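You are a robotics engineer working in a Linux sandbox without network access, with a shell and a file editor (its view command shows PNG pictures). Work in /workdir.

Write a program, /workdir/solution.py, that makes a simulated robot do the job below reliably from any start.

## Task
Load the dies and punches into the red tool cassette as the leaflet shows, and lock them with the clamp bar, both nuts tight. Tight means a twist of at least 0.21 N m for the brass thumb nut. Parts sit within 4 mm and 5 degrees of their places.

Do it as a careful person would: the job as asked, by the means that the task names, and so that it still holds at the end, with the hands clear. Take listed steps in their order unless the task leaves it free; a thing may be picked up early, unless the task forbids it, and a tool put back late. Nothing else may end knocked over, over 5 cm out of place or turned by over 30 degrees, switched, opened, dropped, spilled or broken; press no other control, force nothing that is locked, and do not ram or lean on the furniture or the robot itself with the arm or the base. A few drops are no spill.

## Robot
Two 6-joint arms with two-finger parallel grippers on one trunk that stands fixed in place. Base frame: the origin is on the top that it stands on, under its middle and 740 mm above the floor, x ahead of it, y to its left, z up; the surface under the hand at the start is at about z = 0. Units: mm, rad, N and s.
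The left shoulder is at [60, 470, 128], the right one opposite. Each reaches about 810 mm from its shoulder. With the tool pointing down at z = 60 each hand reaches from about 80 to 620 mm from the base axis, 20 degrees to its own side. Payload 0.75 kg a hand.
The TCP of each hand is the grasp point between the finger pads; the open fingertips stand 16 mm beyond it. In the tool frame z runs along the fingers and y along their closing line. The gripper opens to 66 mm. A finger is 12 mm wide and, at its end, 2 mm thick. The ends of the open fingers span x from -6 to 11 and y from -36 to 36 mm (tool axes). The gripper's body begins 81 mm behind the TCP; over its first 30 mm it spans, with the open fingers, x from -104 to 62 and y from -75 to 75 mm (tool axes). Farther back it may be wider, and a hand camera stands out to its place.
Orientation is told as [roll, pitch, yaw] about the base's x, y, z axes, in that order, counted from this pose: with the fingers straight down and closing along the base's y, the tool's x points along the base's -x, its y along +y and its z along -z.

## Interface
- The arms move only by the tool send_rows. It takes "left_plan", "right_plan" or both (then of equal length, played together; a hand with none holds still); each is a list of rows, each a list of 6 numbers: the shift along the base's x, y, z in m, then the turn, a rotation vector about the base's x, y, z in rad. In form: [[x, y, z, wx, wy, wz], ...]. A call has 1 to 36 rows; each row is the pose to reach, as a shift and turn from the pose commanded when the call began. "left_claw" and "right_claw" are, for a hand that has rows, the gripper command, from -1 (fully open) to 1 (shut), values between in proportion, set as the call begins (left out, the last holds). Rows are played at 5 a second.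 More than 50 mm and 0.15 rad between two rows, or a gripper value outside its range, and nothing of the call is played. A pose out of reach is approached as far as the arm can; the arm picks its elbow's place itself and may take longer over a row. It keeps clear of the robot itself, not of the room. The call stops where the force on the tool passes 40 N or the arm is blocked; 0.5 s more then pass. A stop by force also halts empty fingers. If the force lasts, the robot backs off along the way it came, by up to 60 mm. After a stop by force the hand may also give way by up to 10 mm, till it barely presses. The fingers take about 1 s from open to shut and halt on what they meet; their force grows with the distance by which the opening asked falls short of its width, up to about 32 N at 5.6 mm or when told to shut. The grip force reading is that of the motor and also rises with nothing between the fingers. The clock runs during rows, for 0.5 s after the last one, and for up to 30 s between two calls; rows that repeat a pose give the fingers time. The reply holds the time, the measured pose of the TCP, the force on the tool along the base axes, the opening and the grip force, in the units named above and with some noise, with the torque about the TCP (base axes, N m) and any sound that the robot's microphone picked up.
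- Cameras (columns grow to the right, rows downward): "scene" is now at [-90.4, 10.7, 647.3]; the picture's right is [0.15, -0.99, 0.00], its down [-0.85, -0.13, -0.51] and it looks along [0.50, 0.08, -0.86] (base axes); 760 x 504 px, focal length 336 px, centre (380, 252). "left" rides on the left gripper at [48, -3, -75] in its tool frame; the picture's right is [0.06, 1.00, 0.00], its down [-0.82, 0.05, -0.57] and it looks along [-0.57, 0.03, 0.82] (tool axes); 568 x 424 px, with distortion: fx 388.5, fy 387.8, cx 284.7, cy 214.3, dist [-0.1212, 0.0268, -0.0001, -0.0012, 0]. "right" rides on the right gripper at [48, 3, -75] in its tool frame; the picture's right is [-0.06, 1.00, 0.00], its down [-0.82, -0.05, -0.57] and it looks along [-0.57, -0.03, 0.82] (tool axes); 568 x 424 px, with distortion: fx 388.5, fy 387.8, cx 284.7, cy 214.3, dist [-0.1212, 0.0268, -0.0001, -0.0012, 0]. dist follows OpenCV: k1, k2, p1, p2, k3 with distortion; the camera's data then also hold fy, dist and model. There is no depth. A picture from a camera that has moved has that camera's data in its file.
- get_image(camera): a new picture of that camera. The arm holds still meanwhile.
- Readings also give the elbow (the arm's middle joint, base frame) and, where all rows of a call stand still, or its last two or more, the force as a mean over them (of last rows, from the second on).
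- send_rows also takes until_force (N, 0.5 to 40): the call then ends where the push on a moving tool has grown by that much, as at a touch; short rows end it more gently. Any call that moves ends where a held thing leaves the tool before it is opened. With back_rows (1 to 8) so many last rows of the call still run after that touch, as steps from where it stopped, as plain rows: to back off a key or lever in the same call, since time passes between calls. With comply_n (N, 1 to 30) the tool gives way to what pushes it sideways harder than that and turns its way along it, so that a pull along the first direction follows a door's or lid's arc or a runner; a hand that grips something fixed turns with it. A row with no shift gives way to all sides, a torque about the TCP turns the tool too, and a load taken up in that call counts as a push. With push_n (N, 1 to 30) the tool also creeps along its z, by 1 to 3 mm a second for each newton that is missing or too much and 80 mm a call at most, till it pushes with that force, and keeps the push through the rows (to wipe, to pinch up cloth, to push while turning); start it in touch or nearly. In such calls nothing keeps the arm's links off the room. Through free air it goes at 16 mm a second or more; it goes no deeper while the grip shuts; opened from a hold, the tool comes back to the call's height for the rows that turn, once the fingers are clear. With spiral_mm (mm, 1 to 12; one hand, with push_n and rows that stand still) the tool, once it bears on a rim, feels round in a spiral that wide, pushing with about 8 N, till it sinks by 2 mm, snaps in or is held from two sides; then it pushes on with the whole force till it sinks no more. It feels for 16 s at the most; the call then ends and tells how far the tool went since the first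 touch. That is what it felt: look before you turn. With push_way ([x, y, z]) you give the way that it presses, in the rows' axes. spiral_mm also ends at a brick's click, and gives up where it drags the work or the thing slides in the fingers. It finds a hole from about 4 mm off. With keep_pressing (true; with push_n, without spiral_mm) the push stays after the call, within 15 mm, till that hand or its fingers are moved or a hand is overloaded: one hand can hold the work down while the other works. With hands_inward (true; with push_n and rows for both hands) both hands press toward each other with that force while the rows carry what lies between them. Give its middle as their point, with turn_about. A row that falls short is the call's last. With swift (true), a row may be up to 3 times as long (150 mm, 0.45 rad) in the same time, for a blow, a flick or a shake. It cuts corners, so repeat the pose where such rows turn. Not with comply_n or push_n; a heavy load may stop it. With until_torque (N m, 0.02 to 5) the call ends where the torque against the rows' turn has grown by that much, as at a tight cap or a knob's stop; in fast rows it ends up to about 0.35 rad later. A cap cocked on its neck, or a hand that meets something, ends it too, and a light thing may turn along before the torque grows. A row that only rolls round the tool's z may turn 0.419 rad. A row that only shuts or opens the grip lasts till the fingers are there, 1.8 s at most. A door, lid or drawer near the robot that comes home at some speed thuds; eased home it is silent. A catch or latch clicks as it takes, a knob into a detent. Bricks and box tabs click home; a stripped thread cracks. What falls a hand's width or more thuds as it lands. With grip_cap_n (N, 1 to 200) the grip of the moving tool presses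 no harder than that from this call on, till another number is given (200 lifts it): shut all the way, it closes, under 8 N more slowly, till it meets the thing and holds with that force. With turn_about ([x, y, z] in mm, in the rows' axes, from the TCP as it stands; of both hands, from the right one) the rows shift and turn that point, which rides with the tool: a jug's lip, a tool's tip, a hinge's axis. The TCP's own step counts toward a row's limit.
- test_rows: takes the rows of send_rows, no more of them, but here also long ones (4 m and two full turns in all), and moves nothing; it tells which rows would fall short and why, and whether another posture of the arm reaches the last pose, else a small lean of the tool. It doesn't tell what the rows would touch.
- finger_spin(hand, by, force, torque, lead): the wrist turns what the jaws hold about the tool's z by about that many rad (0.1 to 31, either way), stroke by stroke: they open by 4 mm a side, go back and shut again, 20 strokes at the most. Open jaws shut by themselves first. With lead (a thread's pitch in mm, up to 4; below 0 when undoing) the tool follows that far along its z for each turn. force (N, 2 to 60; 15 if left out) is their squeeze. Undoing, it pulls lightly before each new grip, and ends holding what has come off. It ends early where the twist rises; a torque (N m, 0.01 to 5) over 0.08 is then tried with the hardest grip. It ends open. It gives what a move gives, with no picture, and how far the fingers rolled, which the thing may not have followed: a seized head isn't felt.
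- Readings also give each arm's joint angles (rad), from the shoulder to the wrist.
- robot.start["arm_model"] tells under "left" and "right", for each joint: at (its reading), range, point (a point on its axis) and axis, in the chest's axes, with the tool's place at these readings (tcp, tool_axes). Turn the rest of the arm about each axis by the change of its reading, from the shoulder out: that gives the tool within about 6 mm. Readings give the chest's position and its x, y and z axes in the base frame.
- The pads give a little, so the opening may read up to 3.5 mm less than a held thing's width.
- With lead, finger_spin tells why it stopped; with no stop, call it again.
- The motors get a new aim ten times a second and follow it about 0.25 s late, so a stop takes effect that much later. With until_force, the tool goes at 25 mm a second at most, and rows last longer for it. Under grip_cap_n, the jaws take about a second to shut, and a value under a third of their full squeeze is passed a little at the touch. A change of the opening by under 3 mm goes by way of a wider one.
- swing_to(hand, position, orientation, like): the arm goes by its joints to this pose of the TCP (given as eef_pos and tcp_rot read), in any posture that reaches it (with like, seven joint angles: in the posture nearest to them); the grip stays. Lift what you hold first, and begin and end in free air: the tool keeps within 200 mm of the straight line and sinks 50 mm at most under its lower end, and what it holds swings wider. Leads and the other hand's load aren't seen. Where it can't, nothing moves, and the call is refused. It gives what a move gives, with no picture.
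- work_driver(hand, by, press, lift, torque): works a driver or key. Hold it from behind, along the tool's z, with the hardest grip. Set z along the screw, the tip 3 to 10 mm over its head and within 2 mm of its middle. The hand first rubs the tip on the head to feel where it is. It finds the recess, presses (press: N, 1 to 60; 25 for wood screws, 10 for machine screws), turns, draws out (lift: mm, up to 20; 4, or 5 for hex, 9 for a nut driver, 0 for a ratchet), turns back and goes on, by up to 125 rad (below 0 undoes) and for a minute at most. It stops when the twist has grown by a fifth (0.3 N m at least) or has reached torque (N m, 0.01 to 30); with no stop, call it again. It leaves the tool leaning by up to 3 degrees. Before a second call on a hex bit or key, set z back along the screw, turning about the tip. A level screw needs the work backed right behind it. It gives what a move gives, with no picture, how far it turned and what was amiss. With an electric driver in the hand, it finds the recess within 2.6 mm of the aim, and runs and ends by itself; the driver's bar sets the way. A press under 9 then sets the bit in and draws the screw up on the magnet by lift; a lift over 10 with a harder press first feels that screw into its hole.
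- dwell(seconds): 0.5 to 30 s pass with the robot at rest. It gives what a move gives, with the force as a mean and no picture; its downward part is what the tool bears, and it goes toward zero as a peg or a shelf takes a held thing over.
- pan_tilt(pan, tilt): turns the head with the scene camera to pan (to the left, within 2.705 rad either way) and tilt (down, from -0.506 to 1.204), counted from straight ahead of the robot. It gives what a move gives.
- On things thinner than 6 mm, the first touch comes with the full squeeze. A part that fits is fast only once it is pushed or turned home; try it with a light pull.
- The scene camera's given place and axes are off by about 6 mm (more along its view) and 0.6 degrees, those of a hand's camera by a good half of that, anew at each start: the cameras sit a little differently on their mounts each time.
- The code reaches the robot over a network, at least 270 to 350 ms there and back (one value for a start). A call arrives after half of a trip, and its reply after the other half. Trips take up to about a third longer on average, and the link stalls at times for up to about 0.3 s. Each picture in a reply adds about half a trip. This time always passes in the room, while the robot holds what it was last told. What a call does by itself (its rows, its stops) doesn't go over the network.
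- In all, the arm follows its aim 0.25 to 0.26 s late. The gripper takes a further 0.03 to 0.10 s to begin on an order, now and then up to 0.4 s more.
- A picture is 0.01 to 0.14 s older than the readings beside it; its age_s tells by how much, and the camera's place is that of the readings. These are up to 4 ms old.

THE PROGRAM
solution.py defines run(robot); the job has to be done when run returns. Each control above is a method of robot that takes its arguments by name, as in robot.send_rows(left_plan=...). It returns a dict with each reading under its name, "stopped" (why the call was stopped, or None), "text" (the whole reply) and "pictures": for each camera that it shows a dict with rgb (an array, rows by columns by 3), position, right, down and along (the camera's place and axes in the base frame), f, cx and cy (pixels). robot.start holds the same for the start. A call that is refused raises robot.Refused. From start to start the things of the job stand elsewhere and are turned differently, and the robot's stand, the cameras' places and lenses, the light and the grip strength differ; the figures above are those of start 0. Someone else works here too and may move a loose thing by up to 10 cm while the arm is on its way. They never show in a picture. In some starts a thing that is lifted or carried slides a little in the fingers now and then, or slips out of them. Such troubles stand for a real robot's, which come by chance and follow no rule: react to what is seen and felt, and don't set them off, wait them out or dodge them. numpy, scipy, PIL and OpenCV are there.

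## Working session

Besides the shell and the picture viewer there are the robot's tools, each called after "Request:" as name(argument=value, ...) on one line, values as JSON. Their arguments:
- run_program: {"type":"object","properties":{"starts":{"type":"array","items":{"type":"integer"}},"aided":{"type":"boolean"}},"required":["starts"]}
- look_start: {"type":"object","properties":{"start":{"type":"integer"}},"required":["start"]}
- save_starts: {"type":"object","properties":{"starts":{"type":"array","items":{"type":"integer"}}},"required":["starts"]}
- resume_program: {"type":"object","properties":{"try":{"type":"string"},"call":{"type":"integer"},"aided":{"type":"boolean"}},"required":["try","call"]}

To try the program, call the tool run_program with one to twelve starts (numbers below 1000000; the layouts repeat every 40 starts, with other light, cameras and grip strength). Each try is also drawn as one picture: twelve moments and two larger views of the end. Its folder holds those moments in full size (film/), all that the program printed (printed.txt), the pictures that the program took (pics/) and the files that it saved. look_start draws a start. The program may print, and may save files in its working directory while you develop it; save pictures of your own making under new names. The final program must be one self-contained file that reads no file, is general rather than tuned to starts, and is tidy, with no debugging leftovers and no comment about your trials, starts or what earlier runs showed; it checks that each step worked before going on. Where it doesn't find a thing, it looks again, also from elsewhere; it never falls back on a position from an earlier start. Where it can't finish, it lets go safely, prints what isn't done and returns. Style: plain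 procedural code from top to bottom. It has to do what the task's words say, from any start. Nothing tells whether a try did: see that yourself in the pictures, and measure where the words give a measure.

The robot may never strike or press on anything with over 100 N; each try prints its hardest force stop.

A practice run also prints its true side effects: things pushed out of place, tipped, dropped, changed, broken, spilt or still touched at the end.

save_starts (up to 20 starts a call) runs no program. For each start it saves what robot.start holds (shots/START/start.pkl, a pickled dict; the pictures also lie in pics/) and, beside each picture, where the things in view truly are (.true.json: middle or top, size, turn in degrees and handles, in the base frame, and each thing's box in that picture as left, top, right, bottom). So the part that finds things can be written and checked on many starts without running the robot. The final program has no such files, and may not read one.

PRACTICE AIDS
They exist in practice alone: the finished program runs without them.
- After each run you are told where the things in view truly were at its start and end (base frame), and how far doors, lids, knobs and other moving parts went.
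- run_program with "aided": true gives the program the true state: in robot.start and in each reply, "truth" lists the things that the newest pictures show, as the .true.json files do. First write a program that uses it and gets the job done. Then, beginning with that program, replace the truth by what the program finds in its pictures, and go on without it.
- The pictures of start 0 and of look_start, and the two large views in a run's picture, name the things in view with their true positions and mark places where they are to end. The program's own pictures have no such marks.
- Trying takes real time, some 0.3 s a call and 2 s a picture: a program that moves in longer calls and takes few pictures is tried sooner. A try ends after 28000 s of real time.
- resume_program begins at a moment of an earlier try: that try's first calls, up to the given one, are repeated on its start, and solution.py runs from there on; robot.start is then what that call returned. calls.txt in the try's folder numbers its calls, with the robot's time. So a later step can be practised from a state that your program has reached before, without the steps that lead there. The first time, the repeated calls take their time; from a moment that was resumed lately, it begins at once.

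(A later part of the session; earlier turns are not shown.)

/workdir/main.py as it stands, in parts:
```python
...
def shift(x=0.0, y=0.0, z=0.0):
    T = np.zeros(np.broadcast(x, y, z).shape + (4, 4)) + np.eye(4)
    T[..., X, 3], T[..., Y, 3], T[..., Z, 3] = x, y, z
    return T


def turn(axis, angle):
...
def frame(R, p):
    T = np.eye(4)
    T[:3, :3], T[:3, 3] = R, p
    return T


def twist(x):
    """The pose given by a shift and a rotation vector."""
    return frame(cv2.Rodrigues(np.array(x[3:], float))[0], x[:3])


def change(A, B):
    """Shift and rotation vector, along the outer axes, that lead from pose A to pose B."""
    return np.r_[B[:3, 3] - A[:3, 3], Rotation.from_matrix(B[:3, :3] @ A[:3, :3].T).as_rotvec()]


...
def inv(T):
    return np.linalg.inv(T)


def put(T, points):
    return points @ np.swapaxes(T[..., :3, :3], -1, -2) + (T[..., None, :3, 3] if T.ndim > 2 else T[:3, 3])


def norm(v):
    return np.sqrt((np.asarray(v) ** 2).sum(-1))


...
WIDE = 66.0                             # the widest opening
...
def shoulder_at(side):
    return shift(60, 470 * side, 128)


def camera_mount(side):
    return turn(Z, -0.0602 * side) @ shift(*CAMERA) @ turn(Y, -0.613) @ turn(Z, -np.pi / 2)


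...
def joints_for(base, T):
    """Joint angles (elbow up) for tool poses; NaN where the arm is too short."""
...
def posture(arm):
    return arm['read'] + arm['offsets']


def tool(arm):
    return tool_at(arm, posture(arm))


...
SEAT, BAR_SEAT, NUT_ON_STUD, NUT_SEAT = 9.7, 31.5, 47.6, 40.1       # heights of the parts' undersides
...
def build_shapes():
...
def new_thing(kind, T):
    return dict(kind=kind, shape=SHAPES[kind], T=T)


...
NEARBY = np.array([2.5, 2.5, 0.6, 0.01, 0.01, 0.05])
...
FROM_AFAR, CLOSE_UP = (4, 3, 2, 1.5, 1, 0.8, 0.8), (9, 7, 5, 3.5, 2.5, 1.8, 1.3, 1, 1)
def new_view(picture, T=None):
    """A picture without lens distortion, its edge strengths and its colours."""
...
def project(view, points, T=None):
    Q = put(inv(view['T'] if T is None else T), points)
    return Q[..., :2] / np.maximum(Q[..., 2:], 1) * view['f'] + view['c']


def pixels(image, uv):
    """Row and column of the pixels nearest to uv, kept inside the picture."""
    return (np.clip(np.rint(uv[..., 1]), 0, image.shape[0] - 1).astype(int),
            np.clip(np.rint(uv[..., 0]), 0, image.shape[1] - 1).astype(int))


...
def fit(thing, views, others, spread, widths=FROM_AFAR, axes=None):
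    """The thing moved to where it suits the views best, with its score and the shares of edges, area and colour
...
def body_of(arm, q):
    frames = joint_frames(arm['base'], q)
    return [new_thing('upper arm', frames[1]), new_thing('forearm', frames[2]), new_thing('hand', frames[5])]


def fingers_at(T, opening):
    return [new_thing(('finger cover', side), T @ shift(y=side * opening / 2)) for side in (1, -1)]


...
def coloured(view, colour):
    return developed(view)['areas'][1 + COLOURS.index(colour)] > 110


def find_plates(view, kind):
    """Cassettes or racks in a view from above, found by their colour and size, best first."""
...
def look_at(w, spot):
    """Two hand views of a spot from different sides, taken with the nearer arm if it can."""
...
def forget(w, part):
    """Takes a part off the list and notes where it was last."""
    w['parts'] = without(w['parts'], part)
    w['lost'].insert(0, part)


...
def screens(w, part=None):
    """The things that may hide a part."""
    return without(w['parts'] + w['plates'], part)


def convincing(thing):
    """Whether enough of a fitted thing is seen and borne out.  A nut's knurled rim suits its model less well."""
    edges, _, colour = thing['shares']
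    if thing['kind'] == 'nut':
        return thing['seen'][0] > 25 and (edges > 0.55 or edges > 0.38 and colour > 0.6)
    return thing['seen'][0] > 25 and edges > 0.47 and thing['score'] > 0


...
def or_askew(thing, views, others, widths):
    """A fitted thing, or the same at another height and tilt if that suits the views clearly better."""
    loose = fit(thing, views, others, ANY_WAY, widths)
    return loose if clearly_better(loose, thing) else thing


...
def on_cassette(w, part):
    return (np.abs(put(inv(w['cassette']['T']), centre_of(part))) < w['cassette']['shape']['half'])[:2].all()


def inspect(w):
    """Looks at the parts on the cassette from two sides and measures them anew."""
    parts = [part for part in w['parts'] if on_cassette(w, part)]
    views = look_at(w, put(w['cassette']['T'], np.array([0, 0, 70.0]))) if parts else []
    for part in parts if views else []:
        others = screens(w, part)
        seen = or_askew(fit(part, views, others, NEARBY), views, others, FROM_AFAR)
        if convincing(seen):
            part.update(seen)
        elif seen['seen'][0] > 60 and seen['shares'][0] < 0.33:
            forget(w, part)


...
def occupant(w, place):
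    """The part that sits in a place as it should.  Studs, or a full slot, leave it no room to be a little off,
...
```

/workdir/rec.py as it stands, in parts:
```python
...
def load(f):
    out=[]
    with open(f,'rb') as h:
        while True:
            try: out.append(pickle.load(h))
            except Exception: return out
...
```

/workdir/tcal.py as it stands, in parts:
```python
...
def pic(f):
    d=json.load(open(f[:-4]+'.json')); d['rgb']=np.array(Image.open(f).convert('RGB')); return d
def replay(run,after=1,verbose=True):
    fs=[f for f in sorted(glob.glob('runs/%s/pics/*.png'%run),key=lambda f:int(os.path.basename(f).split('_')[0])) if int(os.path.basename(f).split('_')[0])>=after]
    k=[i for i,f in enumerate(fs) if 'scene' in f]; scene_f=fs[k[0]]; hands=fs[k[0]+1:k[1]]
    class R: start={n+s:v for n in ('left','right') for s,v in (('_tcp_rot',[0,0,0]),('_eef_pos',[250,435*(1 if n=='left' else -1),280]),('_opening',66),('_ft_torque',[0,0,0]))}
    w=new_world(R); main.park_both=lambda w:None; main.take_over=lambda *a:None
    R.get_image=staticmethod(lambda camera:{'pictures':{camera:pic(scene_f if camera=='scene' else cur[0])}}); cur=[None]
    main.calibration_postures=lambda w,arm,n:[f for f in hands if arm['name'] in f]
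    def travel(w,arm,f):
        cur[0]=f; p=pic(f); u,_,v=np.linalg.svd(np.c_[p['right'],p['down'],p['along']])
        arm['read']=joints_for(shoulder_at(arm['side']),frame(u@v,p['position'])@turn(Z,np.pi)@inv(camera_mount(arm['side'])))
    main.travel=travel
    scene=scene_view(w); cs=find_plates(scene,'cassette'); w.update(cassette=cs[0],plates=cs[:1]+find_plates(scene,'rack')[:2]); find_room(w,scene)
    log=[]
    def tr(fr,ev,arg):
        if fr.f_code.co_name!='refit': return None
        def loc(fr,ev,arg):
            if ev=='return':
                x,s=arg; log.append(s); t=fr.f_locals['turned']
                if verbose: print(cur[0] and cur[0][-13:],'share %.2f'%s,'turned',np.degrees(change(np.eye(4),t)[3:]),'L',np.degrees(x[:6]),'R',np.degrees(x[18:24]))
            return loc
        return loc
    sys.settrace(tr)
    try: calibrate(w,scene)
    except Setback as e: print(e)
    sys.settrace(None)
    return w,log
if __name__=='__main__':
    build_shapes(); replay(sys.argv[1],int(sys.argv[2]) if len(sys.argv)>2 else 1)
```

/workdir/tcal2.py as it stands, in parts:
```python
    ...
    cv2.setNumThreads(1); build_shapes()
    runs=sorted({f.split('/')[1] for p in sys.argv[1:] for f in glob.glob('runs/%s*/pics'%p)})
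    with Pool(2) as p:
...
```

```bash
cd /workdir; cat dv.py; cat > tinsp.py <<'EOF'
"""dev: replay an inspection from a run's pics: tinsp.py RUN PIC PIC [bar] [nuts]"""
from tcal import *
def hv(w,run,n):
    f=[f for f in glob.glob('runs/%s/pics/%03d_*.png'%(run,n))][0]; p=pic(f)
    arm=w['arms'][0 if 'left' in f else 1]
    u,_,v=np.linalg.svd(np.c_[p['right'],p['down'],p['along']])
    arm['read']=joints_for(shoulder_at(arm['side']),frame(u@v,p['position'])@turn(Z,np.pi)@inv(camera_mount(arm['side'])))
    view=new_view(p,tool(arm)@arm['mount']); view.update(covers=fingers_at(tool(arm),WIDE)+body_of(arm,posture(arm))[:2])
    return view
def seated(w,n):
    w['parts']=[new_thing(p['kind'],w['cassette']['T']@p['T']@shift(z=NUT_SEAT-NUT_ON_STUD if p['kind']=='nut' else 0)) for p in w['places'][:n]]
    for p in w['parts']: p['shares']=np.ones(3)
def show(w,views):
    for part in list(w['parts']):
        others=screens(w,part); a=fit(part,views,others,NEARBY); s=or_askew(a,views,others,FROM_AFAR)
        d=lambda t:change(np.eye(4),inv(part['T'])@t['T'])
        print('%-13s'%part['kind'],'near %.0f'%a['score'],np.round(d(a)[:3],1),'seen',s['seen'].round(),s['shares'].round(2),'' if s is a else 'ASKEW %.0f %s %s'%(s['score'],d(s)[:3].round(1),d(s)[3:].round(3)),'conv' if convincing(s) else 'NOT')
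if __name__=='__main__':
    build_shapes(); run=sys.argv[1]; w,_=replay(run,1,False)
    for arg in sys.argv[2:]:
        *ns,k=map(int,arg.split(',')); print('--',ns,k); seated(w,k); show(w,[hv(w,run,n) for n in ns])
EOF
python3 tinsp.py 041_start237 379,381,8 412,414,9 670,672,9
```

```text
"""dev helpers: drawing, truth"""
from main import *
import main,pickle,time
from PIL import Image
from crop import sheet
np.set_printoptions(precision=2,suppress=True,linewidth=180)
def draw(view,things,others=None,s=1,covers=True,box=None,col=(0,255,0)):
    im=(255*(view['image']/255.)**.6).astype(np.uint8)
    if covers and view['covers']:
        m=silhouette(view,view['covers']).astype(np.uint8); im[(m-cv2.erode(m,np.ones((3,3))))>0]=(255,0,255)
    im=cv2.resize(im,None,fx=s,fy=s,interpolation=cv2.INTER_CUBIC)
    for t in things:
        if 'points' not in t['shape']: continue
        w=in_sight(view,t['shape'],inv(view['T'])@t['T'],[o for o in (others or things) if o is not t and 'see_through' not in o['shape']]); k=(w>0)&(t['shape']['clue']<0)
        uv=(project(view,put(t['T'],t['shape']['points'][k]))+.5)*s-.5; im[pixels(im,uv)]=col
    I=Image.fromarray(im)
    return I.crop([int(v*s) for v in box]) if box is not None else I
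def around(view,p,r=60):
    u=project(view,np.array(p,float)); k=r*view['f']/norm(view['T'][:3,3]-p); return (u[0]-k,u[1]-k,u[0]+k,u[1]+k),k
def patch(view,things,p,r=60,size=260):
    b,k=around(view,p,r); s=max(1,int(round(size/2/k))); return draw(view,things,s=min(s,5),box=b).resize((size,size))
KIND={'green-banded die':'green die','red-banded die':'red die','blue-banded die':'blue die','yellow-banded die':'yellow die','ear punch':'ear punch','orange-banded punch':'orange punch','blue-banded punch':'blue punch','clamp bar':'clamp bar','brass thumb nut':'nut'}
def desc(t):
    T=t['T']; return '%-12s c=%s tilt %5.1f yaw %6.1f'%(t['kind'],centre_of(t).round(1),np.degrees(np.arccos(np.clip(T[2,2],-1,1))),np.degrees(np.arctan2(T[1,0],T[0,0])))+(' score %.0f seen %.0f sh %s'%(t['score'],np.ravel(t['seen'])[0],t['shares']) if 'score' in t else '')
def old_views(f,hand,cal=None):
    L=pickle.load(open(f,'rb')); out=[]
    for i,(n,k,o) in enumerate(L):
        if 'clock' in o: last=o
        if n=='get_image' and k['camera']==hand: out.append((last,o))
    return out
def cal0(a):
    import dev2
    c=dev2.CAL[a['name']]; a['offsets']=np.radians(c[0])*([-1,1,1,-1,1,-1] if a['side']>0 else 1); a['base']=twist(np.array(c[1]))@a['base']; a['mount']=a['mount']@twist(np.array(c[2]))
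def outline(im,view,things,col=(255,255,0),s=1):
    im=np.array(im)
    for t in things:
        m=silhouette(view,[t]).astype(np.uint8); m=cv2.resize(m,im.shape[1::-1],interpolation=cv2.INTER_NEAREST); im[(m-cv2.erode(m,np.ones((3,3))))>0]=col
    return Image.fromarray(im)
-- [379, 381] 8
ear punch     near 190 [ 0.7 -0.9  0.2] seen [330. 196.   0.] [0.61 1.   0.  ]  conv
ear punch     near 206 [ 0.7 -0.1  0.2] seen [340. 234.   0.] [0.61 1.   0.  ]  conv
orange punch  near 176 [ 0.6 -0.9 -0.1] seen [304. 144.  10.] [0.6  1.   0.94]  conv
blue punch    near 136 [-0.3 -0.3  0.1] seen [280. 114.   4.] [0.61 1.   0.23]  conv
green die     near 194 [ 0.8 -0.2  0.3] seen [368. 119.   6.] [0.67 1.   0.64]  conv
red die       near 101 [ 1.5 -0.3  0.4] seen [252.  69.   2.] [0.56 1.   0.93]  conv
blue die      near 260 [ 1.3 -0.   0.6] seen [465. 176.   6.] [0.67 1.   0.84]  conv
yellow die    near 177 [ 0.5 -0.2  0.6] seen [314. 123.   6.] [0.66 1.   0.8 ]  conv
-- [412, 414] 9
ear punch     near 92 [-0.  -0.4  0.5] seen [174.  89.   0.] [0.61 1.   0.  ]  conv
ear punch     near 202 [ 0.8 -0.2  0. ] seen [279. 203.   0.] [0.7 1.  0. ]  conv
orange punch  near 127 [ 0.6 -0.6  0.2] seen [192.  99.   8.] [0.67 1.   0.84]  conv
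blue punch    near 97 [-0.3 -0.6  0.4] seen [156.  69.   3.] [0.73 1.   0.29]  conv
green die     near 81 [0.1 0.5 0.6] seen [211.  79.   7.] [0.55 1.   0.  ]  conv
red die       near 74 [0.3 0.5 0.5] seen [188.  62.   6.] [0.52 1.   0.56]  conv
blue die      near 174 [0.7 0.8 0.5] seen [336. 147.   2.] [0.63 1.   0.  ]  conv
yellow die    near 108 [1.4 0.7 0.3] seen [167.  58.   9.] [0.69 1.   0.87]  conv
clamp bar     near 203 [ 0.8 -0.2  0.9] seen [329.   0. 205.] [0.63 0.   0.87]  conv
-- [670, 672] 9
ear punch     near 79 [-1.2  0.9  0.3] seen [111.  93.   0.] [0.64 1.   0.  ]  conv
ear punch     near 134 [ 0.9  0.1 -0.2] seen [234. 168.   0.] [0.56 1.   0.  ]  conv
orange punch  near 57 [-1.1  0.6  0.3] seen [77. 61. 11.] [0.47 1.   0.81]  conv
blue punch    near 39 [-0.5  0.1 -0. ] seen [87. 57.  4.] [0.5 1.  0. ]  conv
green die     near 120 [0.8 0.1 0.4] seen [272.  95.   2.] [0.59 1.   0.05]  conv
red die       near 88 [0.7 0.3 0.5] seen [227.  69.   2.] [0.54 1.   0.85]  conv
blue die      near 249 [1.4 0.5 0.7] seen [479. 183.   6.] [0.64 0.99 0.57]  conv
yellow die    near 110 [ 0.5 -0.   0.4] seen [205.  66.   4.] [0.66 1.   0.9 ]  conv
clamp bar     near 231 [ 0.6 -0.2  0.9] seen [333.   0. 225.] [0.68 0.   0.89]  conv
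```

```bash
cd /workdir; cat > tinsp2.py <<'EOF'
from tinsp import *
build_shapes(); run='041_start237'; w,_=replay(run,1,False)
V={k:[hv(w,run,n) for n in k] for k in ((379,381),(412,414),(670,672))}
rng=np.random.default_rng(0)
for k in ((412,414),(670,672)):
  bad={}
  for trial in range(14):
    seated(w,8)
    for p in w['parts']: p['T']=p['T']@twist(rng.normal(size=6)*[.8,.6,.4,.006,.006,.01])
    main.look_at=lambda w,s:V[(379,381)]; main.inspect(w)
    a=[p['kind'] for p in w['places'][:8] if not occupant(w,p)]
    bar=new_thing('clamp bar',w['cassette']['T']@w['places'][8]['T']@twist(rng.normal(size=6)*[1,.5,.5,.004,.004,.004])); bar['shares']=np.ones(3); w['parts'].append(bar)
    ref=list(w['parts']); main.look_at=lambda w,s:V[k]; main.inspect(w)
    for pl,part in zip(w['places'],ref):
        if not occupant(w,pl):
            d=change(np.eye(4),inv(w['cassette']['T']@pl['T'])@part['T'])
            print(k,trial,'before',a,'->',pl['kind'],d[:3].round(1),d[3:].round(3),'listed' if any(part is q for q in w['parts']) else 'forgotten',part['score'].round(),part['shares'].round(2),flush=True)
EOF
time python3 tinsp2.py
```

```text
(670, 672) 1 before [] -> orange punch [ 2.   7.7 -0.5] [ 0.18 -0.09  0.08] listed 72.0 [0.61 1.   0.81]
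(670, 672) 3 before [] -> orange punch [ 1.8  5.2 -0.5] [ 0.12 -0.08  0.07] listed 67.0 [0.55 1.   0.82]
(670, 672) 5 before [] -> orange punch [-0.4  6.8 -0.3] [ 0.16 -0.03  0.02] listed 71.0 [0.56 1.   0.81]
(670, 672) 7 before [] -> orange punch [ 0.7  5.3 -0.5] [ 0.13 -0.05  0.04] listed 64.0 [0.52 1.   0.81]
(670, 672) 8 before [] -> orange punch [ 2.1  5.4 -0.3] [ 0.12 -0.1   0.08] listed 67.0 [0.54 1.   0.81]
(670, 672) 9 before [] -> orange punch [ 0.7  5.1 -0.6] [ 0.12 -0.05  0.05] listed 62.0 [0.51 1.   0.8 ]
(670, 672) 10 before [] -> orange punch [ 1.7  5.5 -0.1] [ 0.13 -0.09  0.06] listed 70.0 [0.54 1.   0.81]
(670, 672) 13 before [] -> orange punch [ 0.8  5.4 -0.5] [ 0.13 -0.06  0.05] listed 67.0 [0.53 1.   0.81]
real	0m40.165s
user	0m42.932s
sys	0m0.296s
```

```bash
cd /workdir; cat > tbar.py <<'EOF'
"""dev: per run, from scene pictures: is the cassette's middle yellow (bar on) over time"""
from dv import *
import glob,os,sys,json
def pic(f):
    d=json.load(open(f[:-4]+'.json')); d['rgb']=np.array(Image.open(f).convert('RGB')); return d
from multiprocessing import Pool
def one(d):
    fs=sorted(glob.glob(d+'/pics/*_scene.png'),key=lambda f:int(os.path.basename(f).split('_')[0]))[1:]
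    v=new_view(pic(fs[0])); c=find_plates(v,'cassette')[0]['T']; s=''
    for f in fs:
        v=new_view(pic(f)); m=coloured(v,'yellow')
        P=put(c,np.array([[x,y,35.] for x in (-8,0,8) for y in (-100,-95,-90,-85,85,90,95,100)]))
        s+='B' if m[pixels(m,project(v,P))].mean()>.5 else '.'
    return d[5:],s
if __name__=='__main__':
    cv2.setNumThreads(1); build_shapes()
    ds=sorted(d for p in sys.argv[1:] for d in glob.glob('runs/%s*'%p))
    with Pool(2) as p:
        for d,s in p.imap(one,ds): print(d,s,'<-- bar taken off' if 'B.' in s else '',flush=True)
EOF
time python3 tbar.py 038 039 040 041
```

```text
038_start200 ................BBBBBBB 
038_start201 ...........BBBBBBB 
038_start202 ............BBBBBBB 
038_start203 .............BBBBBBB 
038_start204 ................BBBBBBB 
038_start205 ....................BBBBBBB 
038_start206 ...........BBBBBBB 
038_start207 ...................BBBBBBBB 
038_start208 ....................BBBBBBB 
038_start209 ............BBBBBBB 
038_start210 .............BBBBBBB 
038_start211 ...........BBBBBBB 
039_start212 ..............BBBBBBB 
039_start213 .............BBBBBBB 
039_start214 ...........BBBBBBB 
039_start215 ...........BBBBBBB 
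039_start216 ...............BBBBBBB 
039_start217 ............BBBBBBB 
039_start218 ................BBBBBBB 
039_start219 ...........BBBBBBB 
039_start220 .............BBBBBBBBBB 
039_start221 ...........BBBBBBB 
039_start222 ...........BBBBBBB 
039_start223 .................BBBBBBB 
040_start224 ..............BBBBBBB 
040_start225 ...........BBBBBBB 
040_start226 .............BBBBBBB 
040_start227 .............BBBBBBB 
040_start228 ..............BBBBBBB 
040_start229 ............BBBBBBB 
040_start230 .............BBBBBBB 
040_start231 ...........BBBBBBB 
041_start232 .............BBBBBBB 
041_start233 ..................BBBBBBB 
041_start234 ............BBBBBBB 
041_start235 ...............BBBBBBB 
041_start236 ...............BBBBBBBBBBBBBB 
041_start237 ............BB.......BB...BB.........BBBBBBBBBBB <-- bar taken off
041_start238 .............BBBBBBB 
041_start239 .............BBBBBBB 
real	1m27.656s
user	2m28.180s
sys	0m18.984s
```

```bash
cd /workdir; cp main.py old/main_038.py; python3 - <<'EOF'
p='src/s6.py'; s=open(p).read()
old=s[s.index('def inspect(w):'):]
new='''def clamped(w, part):
    """Whether a die or punch sits in its slot with the bar seated over it."""
    settled = list(filter(None, (occupant(w, place) for place in w['places'])))
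    return (part['shape']['family'] in ('die', 'punch') and any(other is part for other in settled)
            and any(other['kind'] == 'clamp bar' for other in settled))


def inspect(w):
    """Looks at the parts on the cassette from two sides and measures them anew, the bar first.  Those that it
    clamps are half hidden and have no room to move: of these it is only checked that they are there."""
    parts = sorted((part for part in w['parts'] if on_cassette(w, part)), key=lambda part: part['kind'] != 'clamp bar')
    views = look_at(w, put(w['cassette']['T'], np.array([0, 0, 70.0]))) if parts else []
    for part in parts if views else []:
        others = screens(w, part)
        seen = or_askew(fit(part, views, others, NEARBY), views, others, FROM_AFAR)
        if convincing(seen) and not clamped(w, part):
            part.update(seen)
        elif seen['seen'][0] > 60 and seen['shares'][0] < 0.33:
            forget(w, part)


'''
open(p,'w').write(s.replace(old,new))
EOF
cat build.sh; cp solution.py /tmp/keep.py; ./build.sh; diff old/main_038.py main.py; awk 'length>120' main.py | wc -l; cmp solution.py /tmp/keep.py && echo "solution.py not yet replaced"
cat > tinsp3.py <<'EOF'
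"""dev: false alarms of the inspections before the bar, after it and at the end, old rule against new"""
from tinsp import *
import io,contextlib,copy
from multiprocessing import Pool
real=main.clamped
def one(run):
    with contextlib.redirect_stdout(io.StringIO()): w,_=replay(run,1,False)
    fs=sorted(glob.glob('runs/%s/pics/*.png'%run),key=lambda f:int(os.path.basename(f).split('_')[0]))[3:]
    no=lambda f:int(os.path.basename(f).split('_')[0]); c=w['cassette']['T']; found=[]
    for i in range(len(fs)-3):
        if ['scene' in f for f in fs[i:i+4]]==[True,False,False,True]:
            V=[hv(w,run,no(f)) for f in fs[i+1:i+3]]
            u=[project(v,put(c,np.array([0,0,70.]))) for v in V]
            if norm(u[0]-u[1])>25 or min(norm(v['T'][:3,3]-put(c,np.array([0,0,70.]))) for v in V)<185: continue
            v=new_view(pic(fs[i])); m=coloured(v,'yellow'); P=put(c,np.array([[x,y,35.] for x in (-8,0,8) for y in (-100,-95,-90,-85,85,90,95,100)]))
            found.append((m[pixels(m,project(v,P))].mean()>.5,V))
    k=[b for b,_ in found].index(True); stages=[('pre',8,found[k-1][1]),('bar',9,found[k][1]),('end',11,found[-1][1])]
    out=[]
    for rule in ('old','new'):
        main.clamped=real if rule=='new' else lambda w,p:False
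        rng=np.random.default_rng(1)
        for trial in range(3):
            seated(w,11); P=w['parts']; w['parts']=[]; n0=0
            for p in P: p['T']=p['T']@twist(rng.normal(size=6)*[.7,.5,.35,.005,.005,.008])
            for name,n,V in stages:
                w['parts']+=P[n0:n]; n0=n; main.look_at=lambda w,s:V; main.inspect(w)
                bad=[p['kind'] for p in w['places'][:n] if not occupant(w,p)]
                if bad: out.append((rule,name,bad)); break
    return run,out
if __name__=='__main__':
    cv2.setNumThreads(1); build_shapes()
    runs=sorted(d[5:] for p in sys.argv[1:] for d in glob.glob('runs/%s*'%p)); n=0
    with Pool(2) as p:
        for run,out in p.imap(one,runs):
            n+=1
            if out: print(run,out,flush=True)
    print(n,'runs replayed')
EOF
python3 tinsp2.py; echo "237 replay with the new rule done"; timeout 1500 python3 tinsp3.py 038 039 040 041 > /tmp/tinsp3.txt 2>&1; cat /tmp/tinsp3.txt
```

```text
#!/bin/bash
cd /workdir; cat src/s[0-9].py > main.py
1395a1396,1402
> def clamped(w, part):
>     """Whether a die or punch sits in its slot with the bar seated over it."""
>     settled = list(filter(None, (occupant(w, place) for place in w['places'])))
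>     return (part['shape']['family'] in ('die', 'punch') and any(other is part for other in settled)
>             and any(other['kind'] == 'clamp bar' for other in settled))
> 
> 
1397,1398c1404,1406
<     """Looks at the parts on the cassette from two sides and measures them anew."""
<     parts = [part for part in w['parts'] if on_cassette(w, part)]
---
>     """Looks at the parts on the cassette from two sides and measures them anew, the bar first.  Those that it
>     clamps are half hidden and have no room to move: of these it is only checked that they are there."""
>     parts = sorted((part for part in w['parts'] if on_cassette(w, part)), key=lambda part: part['kind'] != 'clamp bar')
1403c1411
<         if convincing(seen):
---
>         if convincing(seen) and not clamped(w, part):
0
solution.py not yet replaced
237 replay with the new rule done
Still running in the background as job /tmp/bash_jobs.1000/2b311dd21f4f (pid 14133).
```

```bash
cat /tmp/tinsp3.txt
```

```text
041_start232 [('old', 'end', ['orange punch'])]
40 runs replayed
```

```bash
cd /workdir; cp main.py solution.py; python3 -c "import solution; print('imports')"; grep -nE "open\(|pickle|truth|import " solution.py
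```

```text
imports
7:from contextlib import suppress
8:from itertools import product
10:import cv2
11:import numpy as np
12:from numpy.lib.stride_tricks import sliding_window_view
13:from scipy.spatial import ConvexHull
14:from scipy.spatial.transform import Rotation
```

Request:
run_program(starts=[237,240,245,247,253,258,260,262,266,273,276,277], aided=false)

```text
start 237: the program ran to its end; ended at 1567 s after 639 calls; force stops 0; side effects: none; picture: runs/042_start237/film.png
truly, at the start (base frame, mm): green-banded die middle [204.0, 357.0, 30.0], turned -173.0 degrees; red-banded die middle [424.0, 402.0, 30.0], turned 120.0 degrees; blue-banded die middle [201.0, 132.0, 30.0], turned -173.0 degrees; yellow-banded die middle [442.0, 221.0, 30.0], turned 116.0 degrees; ear punch middle [151.0, -52.0, 40.0], turned -15.0 degrees; orange-banded punch middle [407.0, -319.0, 40.0], turned 146.0 degrees; blue-banded punch middle [153.0, -265.0, 40.0], turned -64.0 degrees; ear punch middle [412.0, -504.0, 14.0], turned -156.0 degrees; clamp bar middle [430.0, -3.0, 47.0], turned 71.0 degrees; brass thumb nut middle [159.0, 12.0, 9.0], turned -108.0 degrees; brass thumb nut middle [455.0, -201.0, 9.0], turned 140.0 degrees; leaflet middle [634.0, -31.0, 133.0], turned -97.0 degrees
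truly, at the end (base frame, mm): green-banded die middle [258.0, -19.0, 40.0], turned -90.0 degrees; red-banded die middle [258.0, -49.0, 40.0], turned 90.0 degrees; blue-banded die middle [258.0, -84.0, 40.0], turned -90.0 degrees; yellow-banded die middle [258.0, -125.0, 40.0], turned 90.0 degrees; ear punch middle [322.0, -13.0, 50.0], turned 90.0 degrees; orange-banded punch middle [322.0, -56.0, 50.0], turned 90.0 degrees; blue-banded punch middle [322.0, -87.0, 50.0], turned -90.0 degrees; ear punch middle [322.0, -127.0, 50.0], turned -90.0 degrees; clamp bar middle [291.0, -69.0, 79.0], turned 90.0 degrees; brass thumb nut middle [290.0, 48.0, 49.0], turned -33.0 degrees; brass thumb nut middle [290.0, -188.0, 49.0], turned 142.0 degrees; ring binder middle [620.0, 460.0, 159.0], turned -88.0 degrees
Setback: the yellow die is not where it was
All parts are in the cassette and both nuts are tight.

start 240: the program ran to its end; ended at 1695 s after 720 calls; force stops 0; side effects: none; picture: runs/042_start240/film.png
truly, at the start (base frame, mm): green-banded die middle [211.0, 476.0, 17.0], turned 12.0 degrees; red-banded die middle [323.0, 212.0, 10.0], turned -63.0 degrees; blue-banded die middle [345.0, 485.0, 17.0], turned -14.0 degrees; yellow-banded die middle [145.0, 205.0, 30.0], turned 171.0 degrees; ear punch middle [469.0, -227.0, 40.0], turned -63.0 degrees; orange-banded punch middle [452.0, -343.0, 40.0], turned -121.0 degrees; blue-banded punch middle [127.0, -145.0, 40.0], turned 12.0 degrees; ear punch middle [423.0, -149.0, 40.0], turned -160.0 degrees; clamp bar middle [409.0, 67.0, 47.0], turned -80.0 degrees; brass thumb nut middle [452.0, 264.0, 9.0], turned 44.0 degrees; brass thumb nut middle [333.0, -139.0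, 9.0], turned -40.0 degrees; leaflet middle [598.0, 96.0, 133.0], turned -93.0 degrees
truly, at the end (base frame, mm): green-banded die middle [258.0, 81.0, 40.0], turned -90.0 degrees; red-banded die middle [258.0, 51.0, 40.0], turned 90.0 degrees; blue-banded die middle [258.0, 15.0, 40.0], turned 90.0 degrees; yellow-banded die middle [258.0, -26.0, 40.0], turned -90.0 degrees; ear punch middle [322.0, -27.0, 50.0], turned -90.0 degrees; orange-banded punch middle [322.0, 44.0, 50.0], turned -90.0 degrees; blue-banded punch middle [322.0, 12.0, 50.0], turned -90.0 degrees; ear punch middle [322.0, 87.0, 50.0], turned 90.0 degrees; clamp bar middle [290.0, 29.0, 79.0], turned -90.0 degrees; brass thumb nut middle [290.0, 148.0, 49.0], turned 56.0 degrees; brass thumb nut middle [290.0, -88.0, 49.0], turned -33.0 degrees; ring binder middle [620.0, 560.0, 159.0], turned -88.0 degrees
All parts are in the cassette and both nuts are tight.

start 245: the program ran to its end; ended at 1616 s after 670 calls; force stops 0; side effects: none; picture: runs/042_start245/film.png
truly, at the start (base frame, mm): green-banded die middle [406.0, 199.0, 30.0], turned -177.0 degrees; red-banded die middle [188.0, 59.0, 30.0], turned -80.0 degrees; blue-banded die middle [110.0, -44.0, 30.0], turned 179.0 degrees; yellow-banded die middle [180.0, 167.0, 30.0], turned 103.0 degrees; ear punch middle [444.0, -456.0, 14.0], turned 67.0 degrees; orange-banded punch middle [328.0, -529.0, 14.0], turned 37.0 degrees; blue-banded punch middle [309.0, -241.0, 26.0], turned 88.0 degrees; ear punch middle [194.0, -102.0, 40.0], turned -159.0 degrees; clamp bar middle [425.0, 24.0, 47.0], turned 76.0 degrees; brass thumb nut middle [427.0, 255.0, 9.0], turned -74.0 degrees; brass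 thumb nut middle [222.0, -536.0, 9.0], turned 50.0 degrees; leaflet middle [633.0, 0.0, 133.0], turned -90.0 degrees
truly, at the end (base frame, mm): green-banded die middle [258.0, -19.0, 40.0], turned 90.0 degrees; red-banded die middle [258.0, -49.0, 40.0], turned -90.0 degrees; blue-banded die middle [258.0, -84.0, 40.0], turned -90.0 degrees; yellow-banded die middle [258.0, -125.0, 40.0], turned 90.0 degrees; ear punch middle [322.0, -127.0, 50.0], turned -90.0 degrees; orange-banded punch middle [322.0, -56.0, 50.0], turned -90.0 degrees; blue-banded punch middle [322.0, -87.0, 50.0], turned 90.0 degrees; ear punch middle [322.0, -13.0, 50.0], turned 90.0 degrees; clamp bar middle [291.0, -70.0, 79.0], turned 90.0 degrees; brass thumb nut middle [290.0, 48.0, 49.0], turned -2.0 degrees; brass thumb nut middle [290.0, -188.0, 49.0], turned 163.0 degrees; ring binder middle [620.0, 460.0, 159.0], turned -88.0 degrees
All parts are in the cassette and both nuts are tight.

start 247: the program ran to its end; ended at 2142 s after 902 calls; force stops 0; side effects: none; picture: runs/042_start247/film.png
truly, at the start (base frame, mm): green-banded die middle [149.0, 105.0, 30.0], turned 74.0 degrees; red-banded die middle [223.0, 487.0, 30.0], turned -134.0 degrees; blue-banded die middle [443.0, 328.0, 30.0], turned -76.0 degrees; yellow-banded die middle [429.0, 259.0, 30.0], turned 8.0 degrees; ear punch middle [259.0, -155.0, 24.0], turned -85.0 degrees; orange-banded punch middle [221.0, -427.0, 14.0], turned 143.0 degrees; blue-banded punch middle [428.0, -261.0, 40.0], turned 167.0 degrees; ear punch middle [116.0, 35.0, 40.0], turned -178.0 degrees; clamp bar middle [413.0, 40.0, 47.0], turned -88.0 degrees; brass thumb nut middle [196.0,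 -164.0, 9.0], turned -34.0 degrees; brass thumb nut middle [460.0, -147.0, 9.0], turned 96.0 degrees; leaflet middle [595.0, 78.0, 133.0], turned -88.0 degrees
truly, at the end (base frame, mm): green-banded die middle [258.0, 81.0, 40.0], turned 90.0 degrees; red-banded die middle [258.0, 51.0, 40.0], turned -90.0 degrees; blue-banded die middle [258.0, 16.0, 40.0], turned 90.0 degrees; yellow-banded die middle [258.0, -25.0, 40.0], turned -90.0 degrees; ear punch middle [322.0, -27.0, 50.0], turned -90.0 degrees; orange-banded punch middle [322.0, 44.0, 50.0], turned -90.0 degrees; blue-banded punch middle [322.0, 14.0, 50.0], turned -90.0 degrees; ear punch middle [322.0, 87.0, 50.0], turned 90.0 degrees; clamp bar middle [290.0, 29.0, 79.0], turned -90.0 degrees; brass thumb nut middle [290.0, -88.0, 49.0], turned 12.0 degrees; brass thumb nut middle [290.0, 148.0, 49.0], turned -171.0 degrees; ring binder middle [620.0, 560.0, 159.0], turned -88.0 degrees
Setback: the yellow die is not where it was
Setback: the yellow die does not go in
All parts are in the cassette and both nuts are tight.

start 253: the program ran to its end; ended at 1832 s after 743 calls; force stops 0; side effects: none; picture: runs/042_start253/film.png
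truly, at the start (base frame, mm): green-banded die middle [364.0, 209.0, 17.0], turned 80.0 degrees; red-banded die middle [260.0, 493.0, 10.0], turned 149.0 degrees; blue-banded die middle [72.0, 272.0, 30.0], turned 15.0 degrees; yellow-banded die middle [162.0, 212.0, 30.0], turned 146.0 degrees; ear punch middle [53.0, -148.0, 40.0], turned -139.0 degrees; orange-banded punch middle [509.0, -243.0, 40.0], turned 70.0 degrees; blue-banded punch middle [446.0, -154.0, 40.0], turned 56.0 degrees; ear punch middle [284.0, -393.0, 40.0], turned 126.0 degrees; clamp bar middle [432.0, 162.0, 47.0], turned 100.0 degrees; brass thumb nut middle [166.0, 151.0, 9.0], turned 70.0 degrees; brass thumb nut middle [188.0, -62.0, 9.0], turned -89.0 degrees; leaflet middle [623.0, 107.0, 133.0], turned -98.0 degrees
truly, at the end (base frame, mm): green-banded die middle [258.0, 81.0, 40.0], turned 90.0 degrees; red-banded die middle [258.0, 51.0, 40.0], turned -90.0 degrees; blue-banded die middle [258.0, 16.0, 40.0], turned -90.0 degrees; yellow-banded die middle [258.0, -25.0, 40.0], turned 90.0 degrees; ear punch middle [322.0, 87.0, 50.0], turned 90.0 degrees; orange-banded punch middle [322.0, 44.0, 50.0], turned 90.0 degrees; blue-banded punch middle [322.0, 13.0, 50.0], turned -90.0 degrees; ear punch middle [322.0, -27.0, 50.0], turned -90.0 degrees; clamp bar middle [290.0, 30.0, 79.0], turned 90.0 degrees; brass thumb nut middle [290.0, 148.0, 49.0], turned 160.0 degrees; brass thumb nut middle [290.0, -88.0, 49.0], turned -61.0 degrees; ring binder middle [620.0, 560.0, 159.0], turned -88.0 degrees
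Setback: the blue punch has slipped out
All parts are in the cassette and both nuts are tight.

start 258: the program ran to its end; ended at 1612 s after 673 calls; force stops 0; side effects: none; picture: runs/042_start258/film.png
truly, at the start (base frame, mm): green-banded die middle [465.0, 255.0, 30.0], turned -94.0 degrees; red-banded die middle [400.0, 234.0, 30.0], turned 139.0 degrees; blue-banded die middle [164.0, 374.0, 30.0], turned 19.0 degrees; yellow-banded die middle [133.0, 108.0, 30.0], turned -76.0 degrees; ear punch middle [435.0, -133.0, 40.0], turned 53.0 degrees; orange-banded punch middle [373.0, -435.0, 14.0], turned -4.0 degrees; blue-banded punch middle [141.0, -251.0, 40.0], turned 17.0 degrees; ear punch middle [443.0, -265.0, 40.0], turned -58.0 degrees; clamp bar middle [417.0, 54.0, 47.0], turned -85.0 degrees; brass thumb nut middle [161.0, 198.0, 9.0], turned 27.0 degrees; brass thumb nut middle [243.0, -426.0, 9.0], turned -103.0 degrees; leaflet middle [618.0, 77.0, 133.0], turned -88.0 degrees; pen pot middle [690.0, -470.0, 49.0], turned -90.0 degrees
truly, at the end (base frame, mm): green-banded die middle [258.0, 81.0, 40.0], turned -90.0 degrees; red-banded die middle [258.0, 51.0, 40.0], turned -90.0 degrees; blue-banded die middle [258.0, 16.0, 40.0], turned -90.0 degrees; yellow-banded die middle [258.0, -24.0, 40.0], turned -90.0 degrees; ear punch middle [322.0, 87.0, 50.0], turned 90.0 degrees; orange-banded punch middle [322.0, 44.0, 50.0], turned -90.0 degrees; blue-banded punch middle [322.0, 13.0, 50.0], turned -90.0 degrees; ear punch middle [322.0, -27.0, 50.0], turned -90.0 degrees; clamp bar middle [291.0, 30.0, 79.0], turned -90.0 degrees; brass thumb nut middle [290.0, 148.0, 49.0], turned 41.0 degrees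; brass thumb nut middle [290.0, -88.0, 49.0], turned -33.0 degrees; ring binder middle [620.0, 560.0, 159.0], turned -88.0 degrees
All parts are in the cassette and both nuts are tight.

start 260: the program ran to its end; ended at 1570 s after 667 calls; force stops 0; side effects: none; picture: runs/042_start260/film.png
truly, at the start (base frame, mm): green-banded die middle [434.0, 184.0, 30.0], turned 121.0 degrees; red-banded die middle [326.0, 198.0, 30.0], turned 49.0 degrees; blue-banded die middle [448.0, 299.0, 30.0], turned 112.0 degrees; yellow-banded die middle [26.0, 224.0, 30.0], turned 44.0 degrees; ear punch middle [117.0, -50.0, 40.0], turned -127.0 degrees; orange-banded punch middle [150.0, -302.0, 40.0], turned -8.0 degrees; blue-banded punch middle [389.0, -113.0, 14.0], turned -13.0 degrees; ear punch middle [483.0, -286.0, 40.0], turned 132.0 degrees; clamp bar middle [436.0, -73.0, 47.0], turned -82.0 degrees; brass thumb nut middle [97.0, 53.0, 9.0], turned 54.0 degrees; brass thumb nut middle [158.0, 20.0, 9.0], turned -21.0 degrees; leaflet middle [620.0, 42.0, 133.0], turned -84.0 degrees; ring binder middle [620.0, 560.0, 159.0], turned -88.0 degrees
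truly, at the end (base frame, mm): green-banded die middle [258.0, 81.0, 40.0], turned 90.0 degrees; red-banded die middle [258.0, 51.0, 40.0], turned 90.0 degrees; blue-banded die middle [258.0, 16.0, 40.0], turned -90.0 degrees; yellow-banded die middle [258.0, -25.0, 40.0], turned 90.0 degrees; ear punch middle [322.0, 87.0, 50.0], turned 90.0 degrees; orange-banded punch middle [322.0, 43.0, 50.0], turned -90.0 degrees; blue-banded punch middle [322.0, 12.0, 50.0], turned 90.0 degrees; ear punch middle [322.0, -27.0, 50.0], turned -90.0 degrees; clamp bar middle [291.0, 29.0, 79.0], turned -90.0 degrees; brass thumb nut middle [290.0, 148.0, 49.0], turned 102.0 degrees; brass thumb nut middle [290.0, -88.0, 49.0], turned 57.0 degrees; ring binder middle [620.0, 560.0, 159.0], turned -88.0 degrees
All parts are in the cassette and both nuts are tight.

start 262: the program ran to its end; ended at 1447 s after 614 calls; force stops 0; side effects: none; picture: runs/042_start262/film.png
truly, at the start (base frame, mm): green-banded die middle [400.0, 369.0, 30.0], turned -20.0 degrees; red-banded die middle [413.0, 424.0, 30.0], turned -85.0 degrees; blue-banded die middle [378.0, 161.0, 30.0], turned 73.0 degrees; yellow-banded die middle [160.0, -42.0, 30.0], turned 82.0 degrees; ear punch middle [412.0, -463.0, 14.0], turned -137.0 degrees; orange-banded punch middle [62.0, -69.0, 40.0], turned -60.0 degrees; blue-banded punch middle [167.0, -335.0, 40.0], turned -26.0 degrees; ear punch middle [68.0, -319.0, 40.0], turned -44.0 degrees; clamp bar middle [458.0, 156.0, 47.0], turned -89.0 degrees; brass thumb nut middle [395.0, -164.0, 9.0], turned -155.0 degrees; brass thumb nut middle [130.0, 135.0, 9.0], turned 149.0 degrees; leaflet middle [628.0, 23.0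, 133.0], turned -95.0 degrees
truly, at the end (base frame, mm): green-banded die middle [258.0, 31.0, 40.0], turned -90.0 degrees; red-banded die middle [258.0, 1.0, 40.0], turned 90.0 degrees; blue-banded die middle [258.0, -34.0, 40.0], turned -90.0 degrees; yellow-banded die middle [258.0, -76.0, 40.0], turned 90.0 degrees; ear punch middle [322.0, -77.0, 50.0], turned -90.0 degrees; orange-banded punch middle [322.0, -7.0, 50.0], turned -90.0 degrees; blue-banded punch middle [322.0, -39.0, 50.0], turned -90.0 degrees; ear punch middle [322.0, 37.0, 50.0], turned 90.0 degrees; clamp bar middle [290.0, -21.0, 79.0], turned -90.0 degrees; brass thumb nut middle [290.0, -138.0, 49.0], turned -154.0 degrees; brass thumb nut middle [290.0, 98.0, 49.0], turned 157.0 degrees; ring binder middle [620.0, 510.0, 159.0], turned -88.0 degrees
All parts are in the cassette and both nuts are tight.

start 266: the program ran to its end; ended at 1591 s after 682 calls; force stops 0; side effects: none; picture: runs/042_start266/film.png
truly, at the start (base frame, mm): green-banded die middle [243.0, 509.0, 30.0], turned 146.0 degrees; red-banded die middle [129.0, 90.0, 30.0], turned 143.0 degrees; blue-banded die middle [126.0, 213.0, 30.0], turned -150.0 degrees; yellow-banded die middle [415.0, 250.0, 30.0], turned -117.0 degrees; ear punch middle [45.0, -203.0, 40.0], turned -79.0 degrees; orange-banded punch middle [96.0, -126.0, 40.0], turned -164.0 degrees; blue-banded punch middle [317.0, -138.0, 24.0], turned 170.0 degrees; ear punch middle [344.0, -403.0, 40.0], turned 14.0 degrees; clamp bar middle [437.0, -11.0, 47.0], turned -81.0 degrees; brass thumb nut middle [114.0, -55.0, 9.0], turned 30.0 degrees; brass thumb nut middle [112.0, -195.0, 9.0], turned -149.0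 degrees; leaflet middle [624.0, 77.0, 133.0], turned -87.0 degrees
truly, at the end (base frame, mm): green-banded die middle [258.0, 81.0, 40.0], turned 90.0 degrees; red-banded die middle [258.0, 51.0, 40.0], turned 90.0 degrees; blue-banded die middle [258.0, 16.0, 40.0], turned -90.0 degrees; yellow-banded die middle [258.0, -25.0, 40.0], turned -90.0 degrees; ear punch middle [322.0, 87.0, 50.0], turned 90.0 degrees; orange-banded punch middle [322.0, 44.0, 50.0], turned -90.0 degrees; blue-banded punch middle [322.0, 12.0, 50.0], turned -90.0 degrees; ear punch middle [322.0, -27.0, 50.0], turned -90.0 degrees; clamp bar middle [291.0, 29.0, 79.0], turned -90.0 degrees; brass thumb nut middle [290.0, 148.0, 49.0], turned 43.0 degrees; brass thumb nut middle [290.0, -88.0, 49.0], turned -82.0 degrees; ring binder middle [620.0, 560.0, 159.0], turned -88.0 degrees
All parts are in the cassette and both nuts are tight.

start 273: the program ran to its end; ended at 1749 s after 762 calls; force stops 0; side effects: none; picture: runs/042_start273/film.png
truly, at the start (base frame, mm): green-banded die middle [416.0, 116.0, 30.0], turned 66.0 degrees; red-banded die middle [217.0, 266.0, 10.0], turned 74.0 degrees; blue-banded die middle [380.0, 236.0, 17.0], turned 18.0 degrees; yellow-banded die middle [128.0, 255.0, 30.0], turned 5.0 degrees; ear punch middle [196.0, -367.0, 40.0], turned -88.0 degrees; orange-banded punch middle [136.0, -91.0, 40.0], turned 45.0 degrees; blue-banded punch middle [63.0, -146.0, 40.0], turned -143.0 degrees; ear punch middle [318.0, -89.0, 40.0], turned -159.0 degrees; clamp bar middle [460.0, -89.0, 47.0], turned 94.0 degrees; brass thumb nut middle [208.0, 492.0, 9.0], turned 113.0 degrees; brass thumb nut middle [112.0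, 119.0, 9.0], turned -129.0 degrees; leaflet middle [621.0, 100.0, 133.0], turned -95.0 degrees
truly, at the end (base frame, mm): green-banded die middle [258.0, 131.0, 40.0], turned 90.0 degrees; red-banded die middle [258.0, 101.0, 40.0], turned -90.0 degrees; blue-banded die middle [258.0, 65.0, 40.0], turned 90.0 degrees; yellow-banded die middle [258.0, 25.0, 40.0], turned -90.0 degrees; ear punch middle [322.0, 23.0, 50.0], turned -90.0 degrees; orange-banded punch middle [322.0, 93.0, 50.0], turned 90.0 degrees; blue-banded punch middle [322.0, 61.0, 50.0], turned -90.0 degrees; ear punch middle [322.0, 137.0, 50.0], turned 90.0 degrees; clamp bar middle [289.0, 81.0, 79.0], turned 90.0 degrees; brass thumb nut middle [290.0, 198.0, 49.0], turned 178.0 degrees; brass thumb nut middle [290.0, -38.0, 49.0], turned -72.0 degrees; ring binder middle [620.0, 610.0, 159.0], turned -88.0 degrees
All parts are in the cassette and both nuts are tight.

start 276: the program ran to its end; ended at 1871 s after 768 calls; force stops 0; side effects: none; picture: runs/042_start276/film.png
truly, at the start (base frame, mm): green-banded die middle [76.0, 87.0, 30.0], turned 106.0 degrees; red-banded die middle [438.0, 153.0, 30.0], turned -108.0 degrees; blue-banded die middle [132.0, 332.0, 30.0], turned -109.0 degrees; yellow-banded die middle [234.0, 361.0, 30.0], turned -131.0 degrees; ear punch middle [176.0, -318.0, 40.0], turned 15.0 degrees; orange-banded punch middle [470.0, -421.0, 40.0], turned 157.0 degrees; blue-banded punch middle [276.0, -253.0, 40.0], turned 30.0 degrees; ear punch middle [448.0, -295.0, 14.0], turned -84.0 degrees; clamp bar middle [408.0, -50.0, 47.0], turned 84.0 degrees; brass thumb nut middle [115.0, -21.0, 9.0], turned 161.0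 degrees; brass thumb nut middle [178.0, -11.0, 9.0], turned 104.0 degrees; leaflet middle [588.0, -140.0, 133.0], turned -90.0 degrees
truly, at the end (base frame, mm): green-banded die middle [258.0, -19.0, 40.0], turned 90.0 degrees; red-banded die middle [258.0, -49.0, 40.0], turned 90.0 degrees; blue-banded die middle [258.0, -84.0, 40.0], turned 90.0 degrees; yellow-banded die middle [258.0, -126.0, 40.0], turned 90.0 degrees; ear punch middle [322.0, -127.0, 50.0], turned -90.0 degrees; orange-banded punch middle [322.0, -56.0, 50.0], turned -90.0 degrees; blue-banded punch middle [322.0, -88.0, 50.0], turned 90.0 degrees; ear punch middle [322.0, -13.0, 50.0], turned 90.0 degrees; clamp bar middle [291.0, -69.0, 79.0], turned 90.0 degrees; brass thumb nut middle [290.0, -188.0, 49.0], turned -110.0 degrees; brass thumb nut middle [290.0, 48.0, 49.0], turned 132.0 degrees; ring binder middle [620.0, 460.0, 159.0], turned -88.0 degrees
Setback: stopped in row 8 (right hand): the held thing left the tool; the commanded pose is now the measured one
Setback: stopped in row 9 (right hand): the held thing left the tool; the commanded pose is now the measured one
All parts are in the cassette and both nuts are tight.

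start 277: the program ran to its end; ended at 1507 s after 651 calls; force stops 0; side effects: none; picture: runs/042_start277/film.png
truly, at the start (base frame, mm): green-banded die middle [204.0, 357.0, 30.0], turned -173.0 degrees; red-banded die middle [424.0, 402.0, 30.0], turned 120.0 degrees; blue-banded die middle [201.0, 132.0, 30.0], turned -173.0 degrees; yellow-banded die middle [442.0, 221.0, 30.0], turned 116.0 degrees; ear punch middle [151.0, -52.0, 40.0], turned -15.0 degrees; orange-banded punch middle [407.0, -319.0, 40.0], turned 146.0 degrees; blue-banded punch middle [153.0, -265.0, 40.0], turned -64.0 degrees; ear punch middle [412.0, -504.0, 14.0], turned -156.0 degrees; clamp bar middle [430.0, -3.0, 47.0], turned 71.0 degrees; brass thumb nut middle [159.0, 12.0, 9.0], turned -108.0 degrees; brass thumb nut middle [455.0, -201.0, 9.0], turned 140.0 degrees; leaflet middle [634.0, -31.0, 133.0], turned -97.0 degrees
truly, at the end (base frame, mm): green-banded die middle [258.0, -19.0, 40.0], turned -90.0 degrees; red-banded die middle [258.0, -49.0, 40.0], turned 90.0 degrees; blue-banded die middle [258.0, -84.0, 40.0], turned -90.0 degrees; yellow-banded die middle [258.0, -125.0, 40.0], turned 90.0 degrees; ear punch middle [322.0, -13.0, 50.0], turned 90.0 degrees; orange-banded punch middle [322.0, -56.0, 50.0], turned 90.0 degrees; blue-banded punch middle [322.0, -87.0, 50.0], turned -90.0 degrees; ear punch middle [322.0, -127.0, 50.0], turned -90.0 degrees; clamp bar middle [291.0, -69.0, 79.0], turned 90.0 degrees; brass thumb nut middle [290.0, 48.0, 49.0], turned 128.0 degrees; brass thumb nut middle [290.0, -188.0, 49.0], turned -152.0 degrees; ring binder middle [620.0, 460.0, 159.0], turned -88.0 degrees
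All parts are in the cassette and both nuts are tight.
```

```bash
cd /workdir; cmp solution.py runs/042_start277/solution.py && cp solution.py old/fallback_042.py && echo "same file as tried"; python3 tbar.py 042; grep -H Setback runs/042_*/printed.txt | cut -c1-110; grep -niE "start [0-9]|trial|debug|todo|run 0" solution.py; python3 -m pyflakes solution.py 2>&1 | head -3
```

```text
same file as tried
042_start237 ..............BBBBBBB 
042_start240 ................BBBBBBB 
042_start245 ..............BBBBBBB 
042_start247 ...................BBBBBBBB 
042_start253 .................BBBBBBB 
042_start258 .............BBBBBBB 
042_start260 .............BBBBBBB 
042_start262 ...........BBBBBBB 
042_start266 .............BBBBBBB 
042_start273 ...............BBBBBBBB 
042_start276 ..................BBBBBBB 
042_start277 ............BBBBBBB 
runs/042_start237/printed.txt:Setback: the yellow die is not where it was
runs/042_start247/printed.txt:Setback: the yellow die is not where it was
runs/042_start247/printed.txt:Setback: the yellow die does not go in
runs/042_start253/printed.txt:Setback: the blue punch has slipped out
runs/042_start276/printed.txt:Setback: stopped in row 8 (right hand): the held thing left the tool; the comman
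runs/042_start276/printed.txt:Setback: stopped in row 9 (right hand): the held thing left the tool; the comman
python3.13: No module named pyflakes
```

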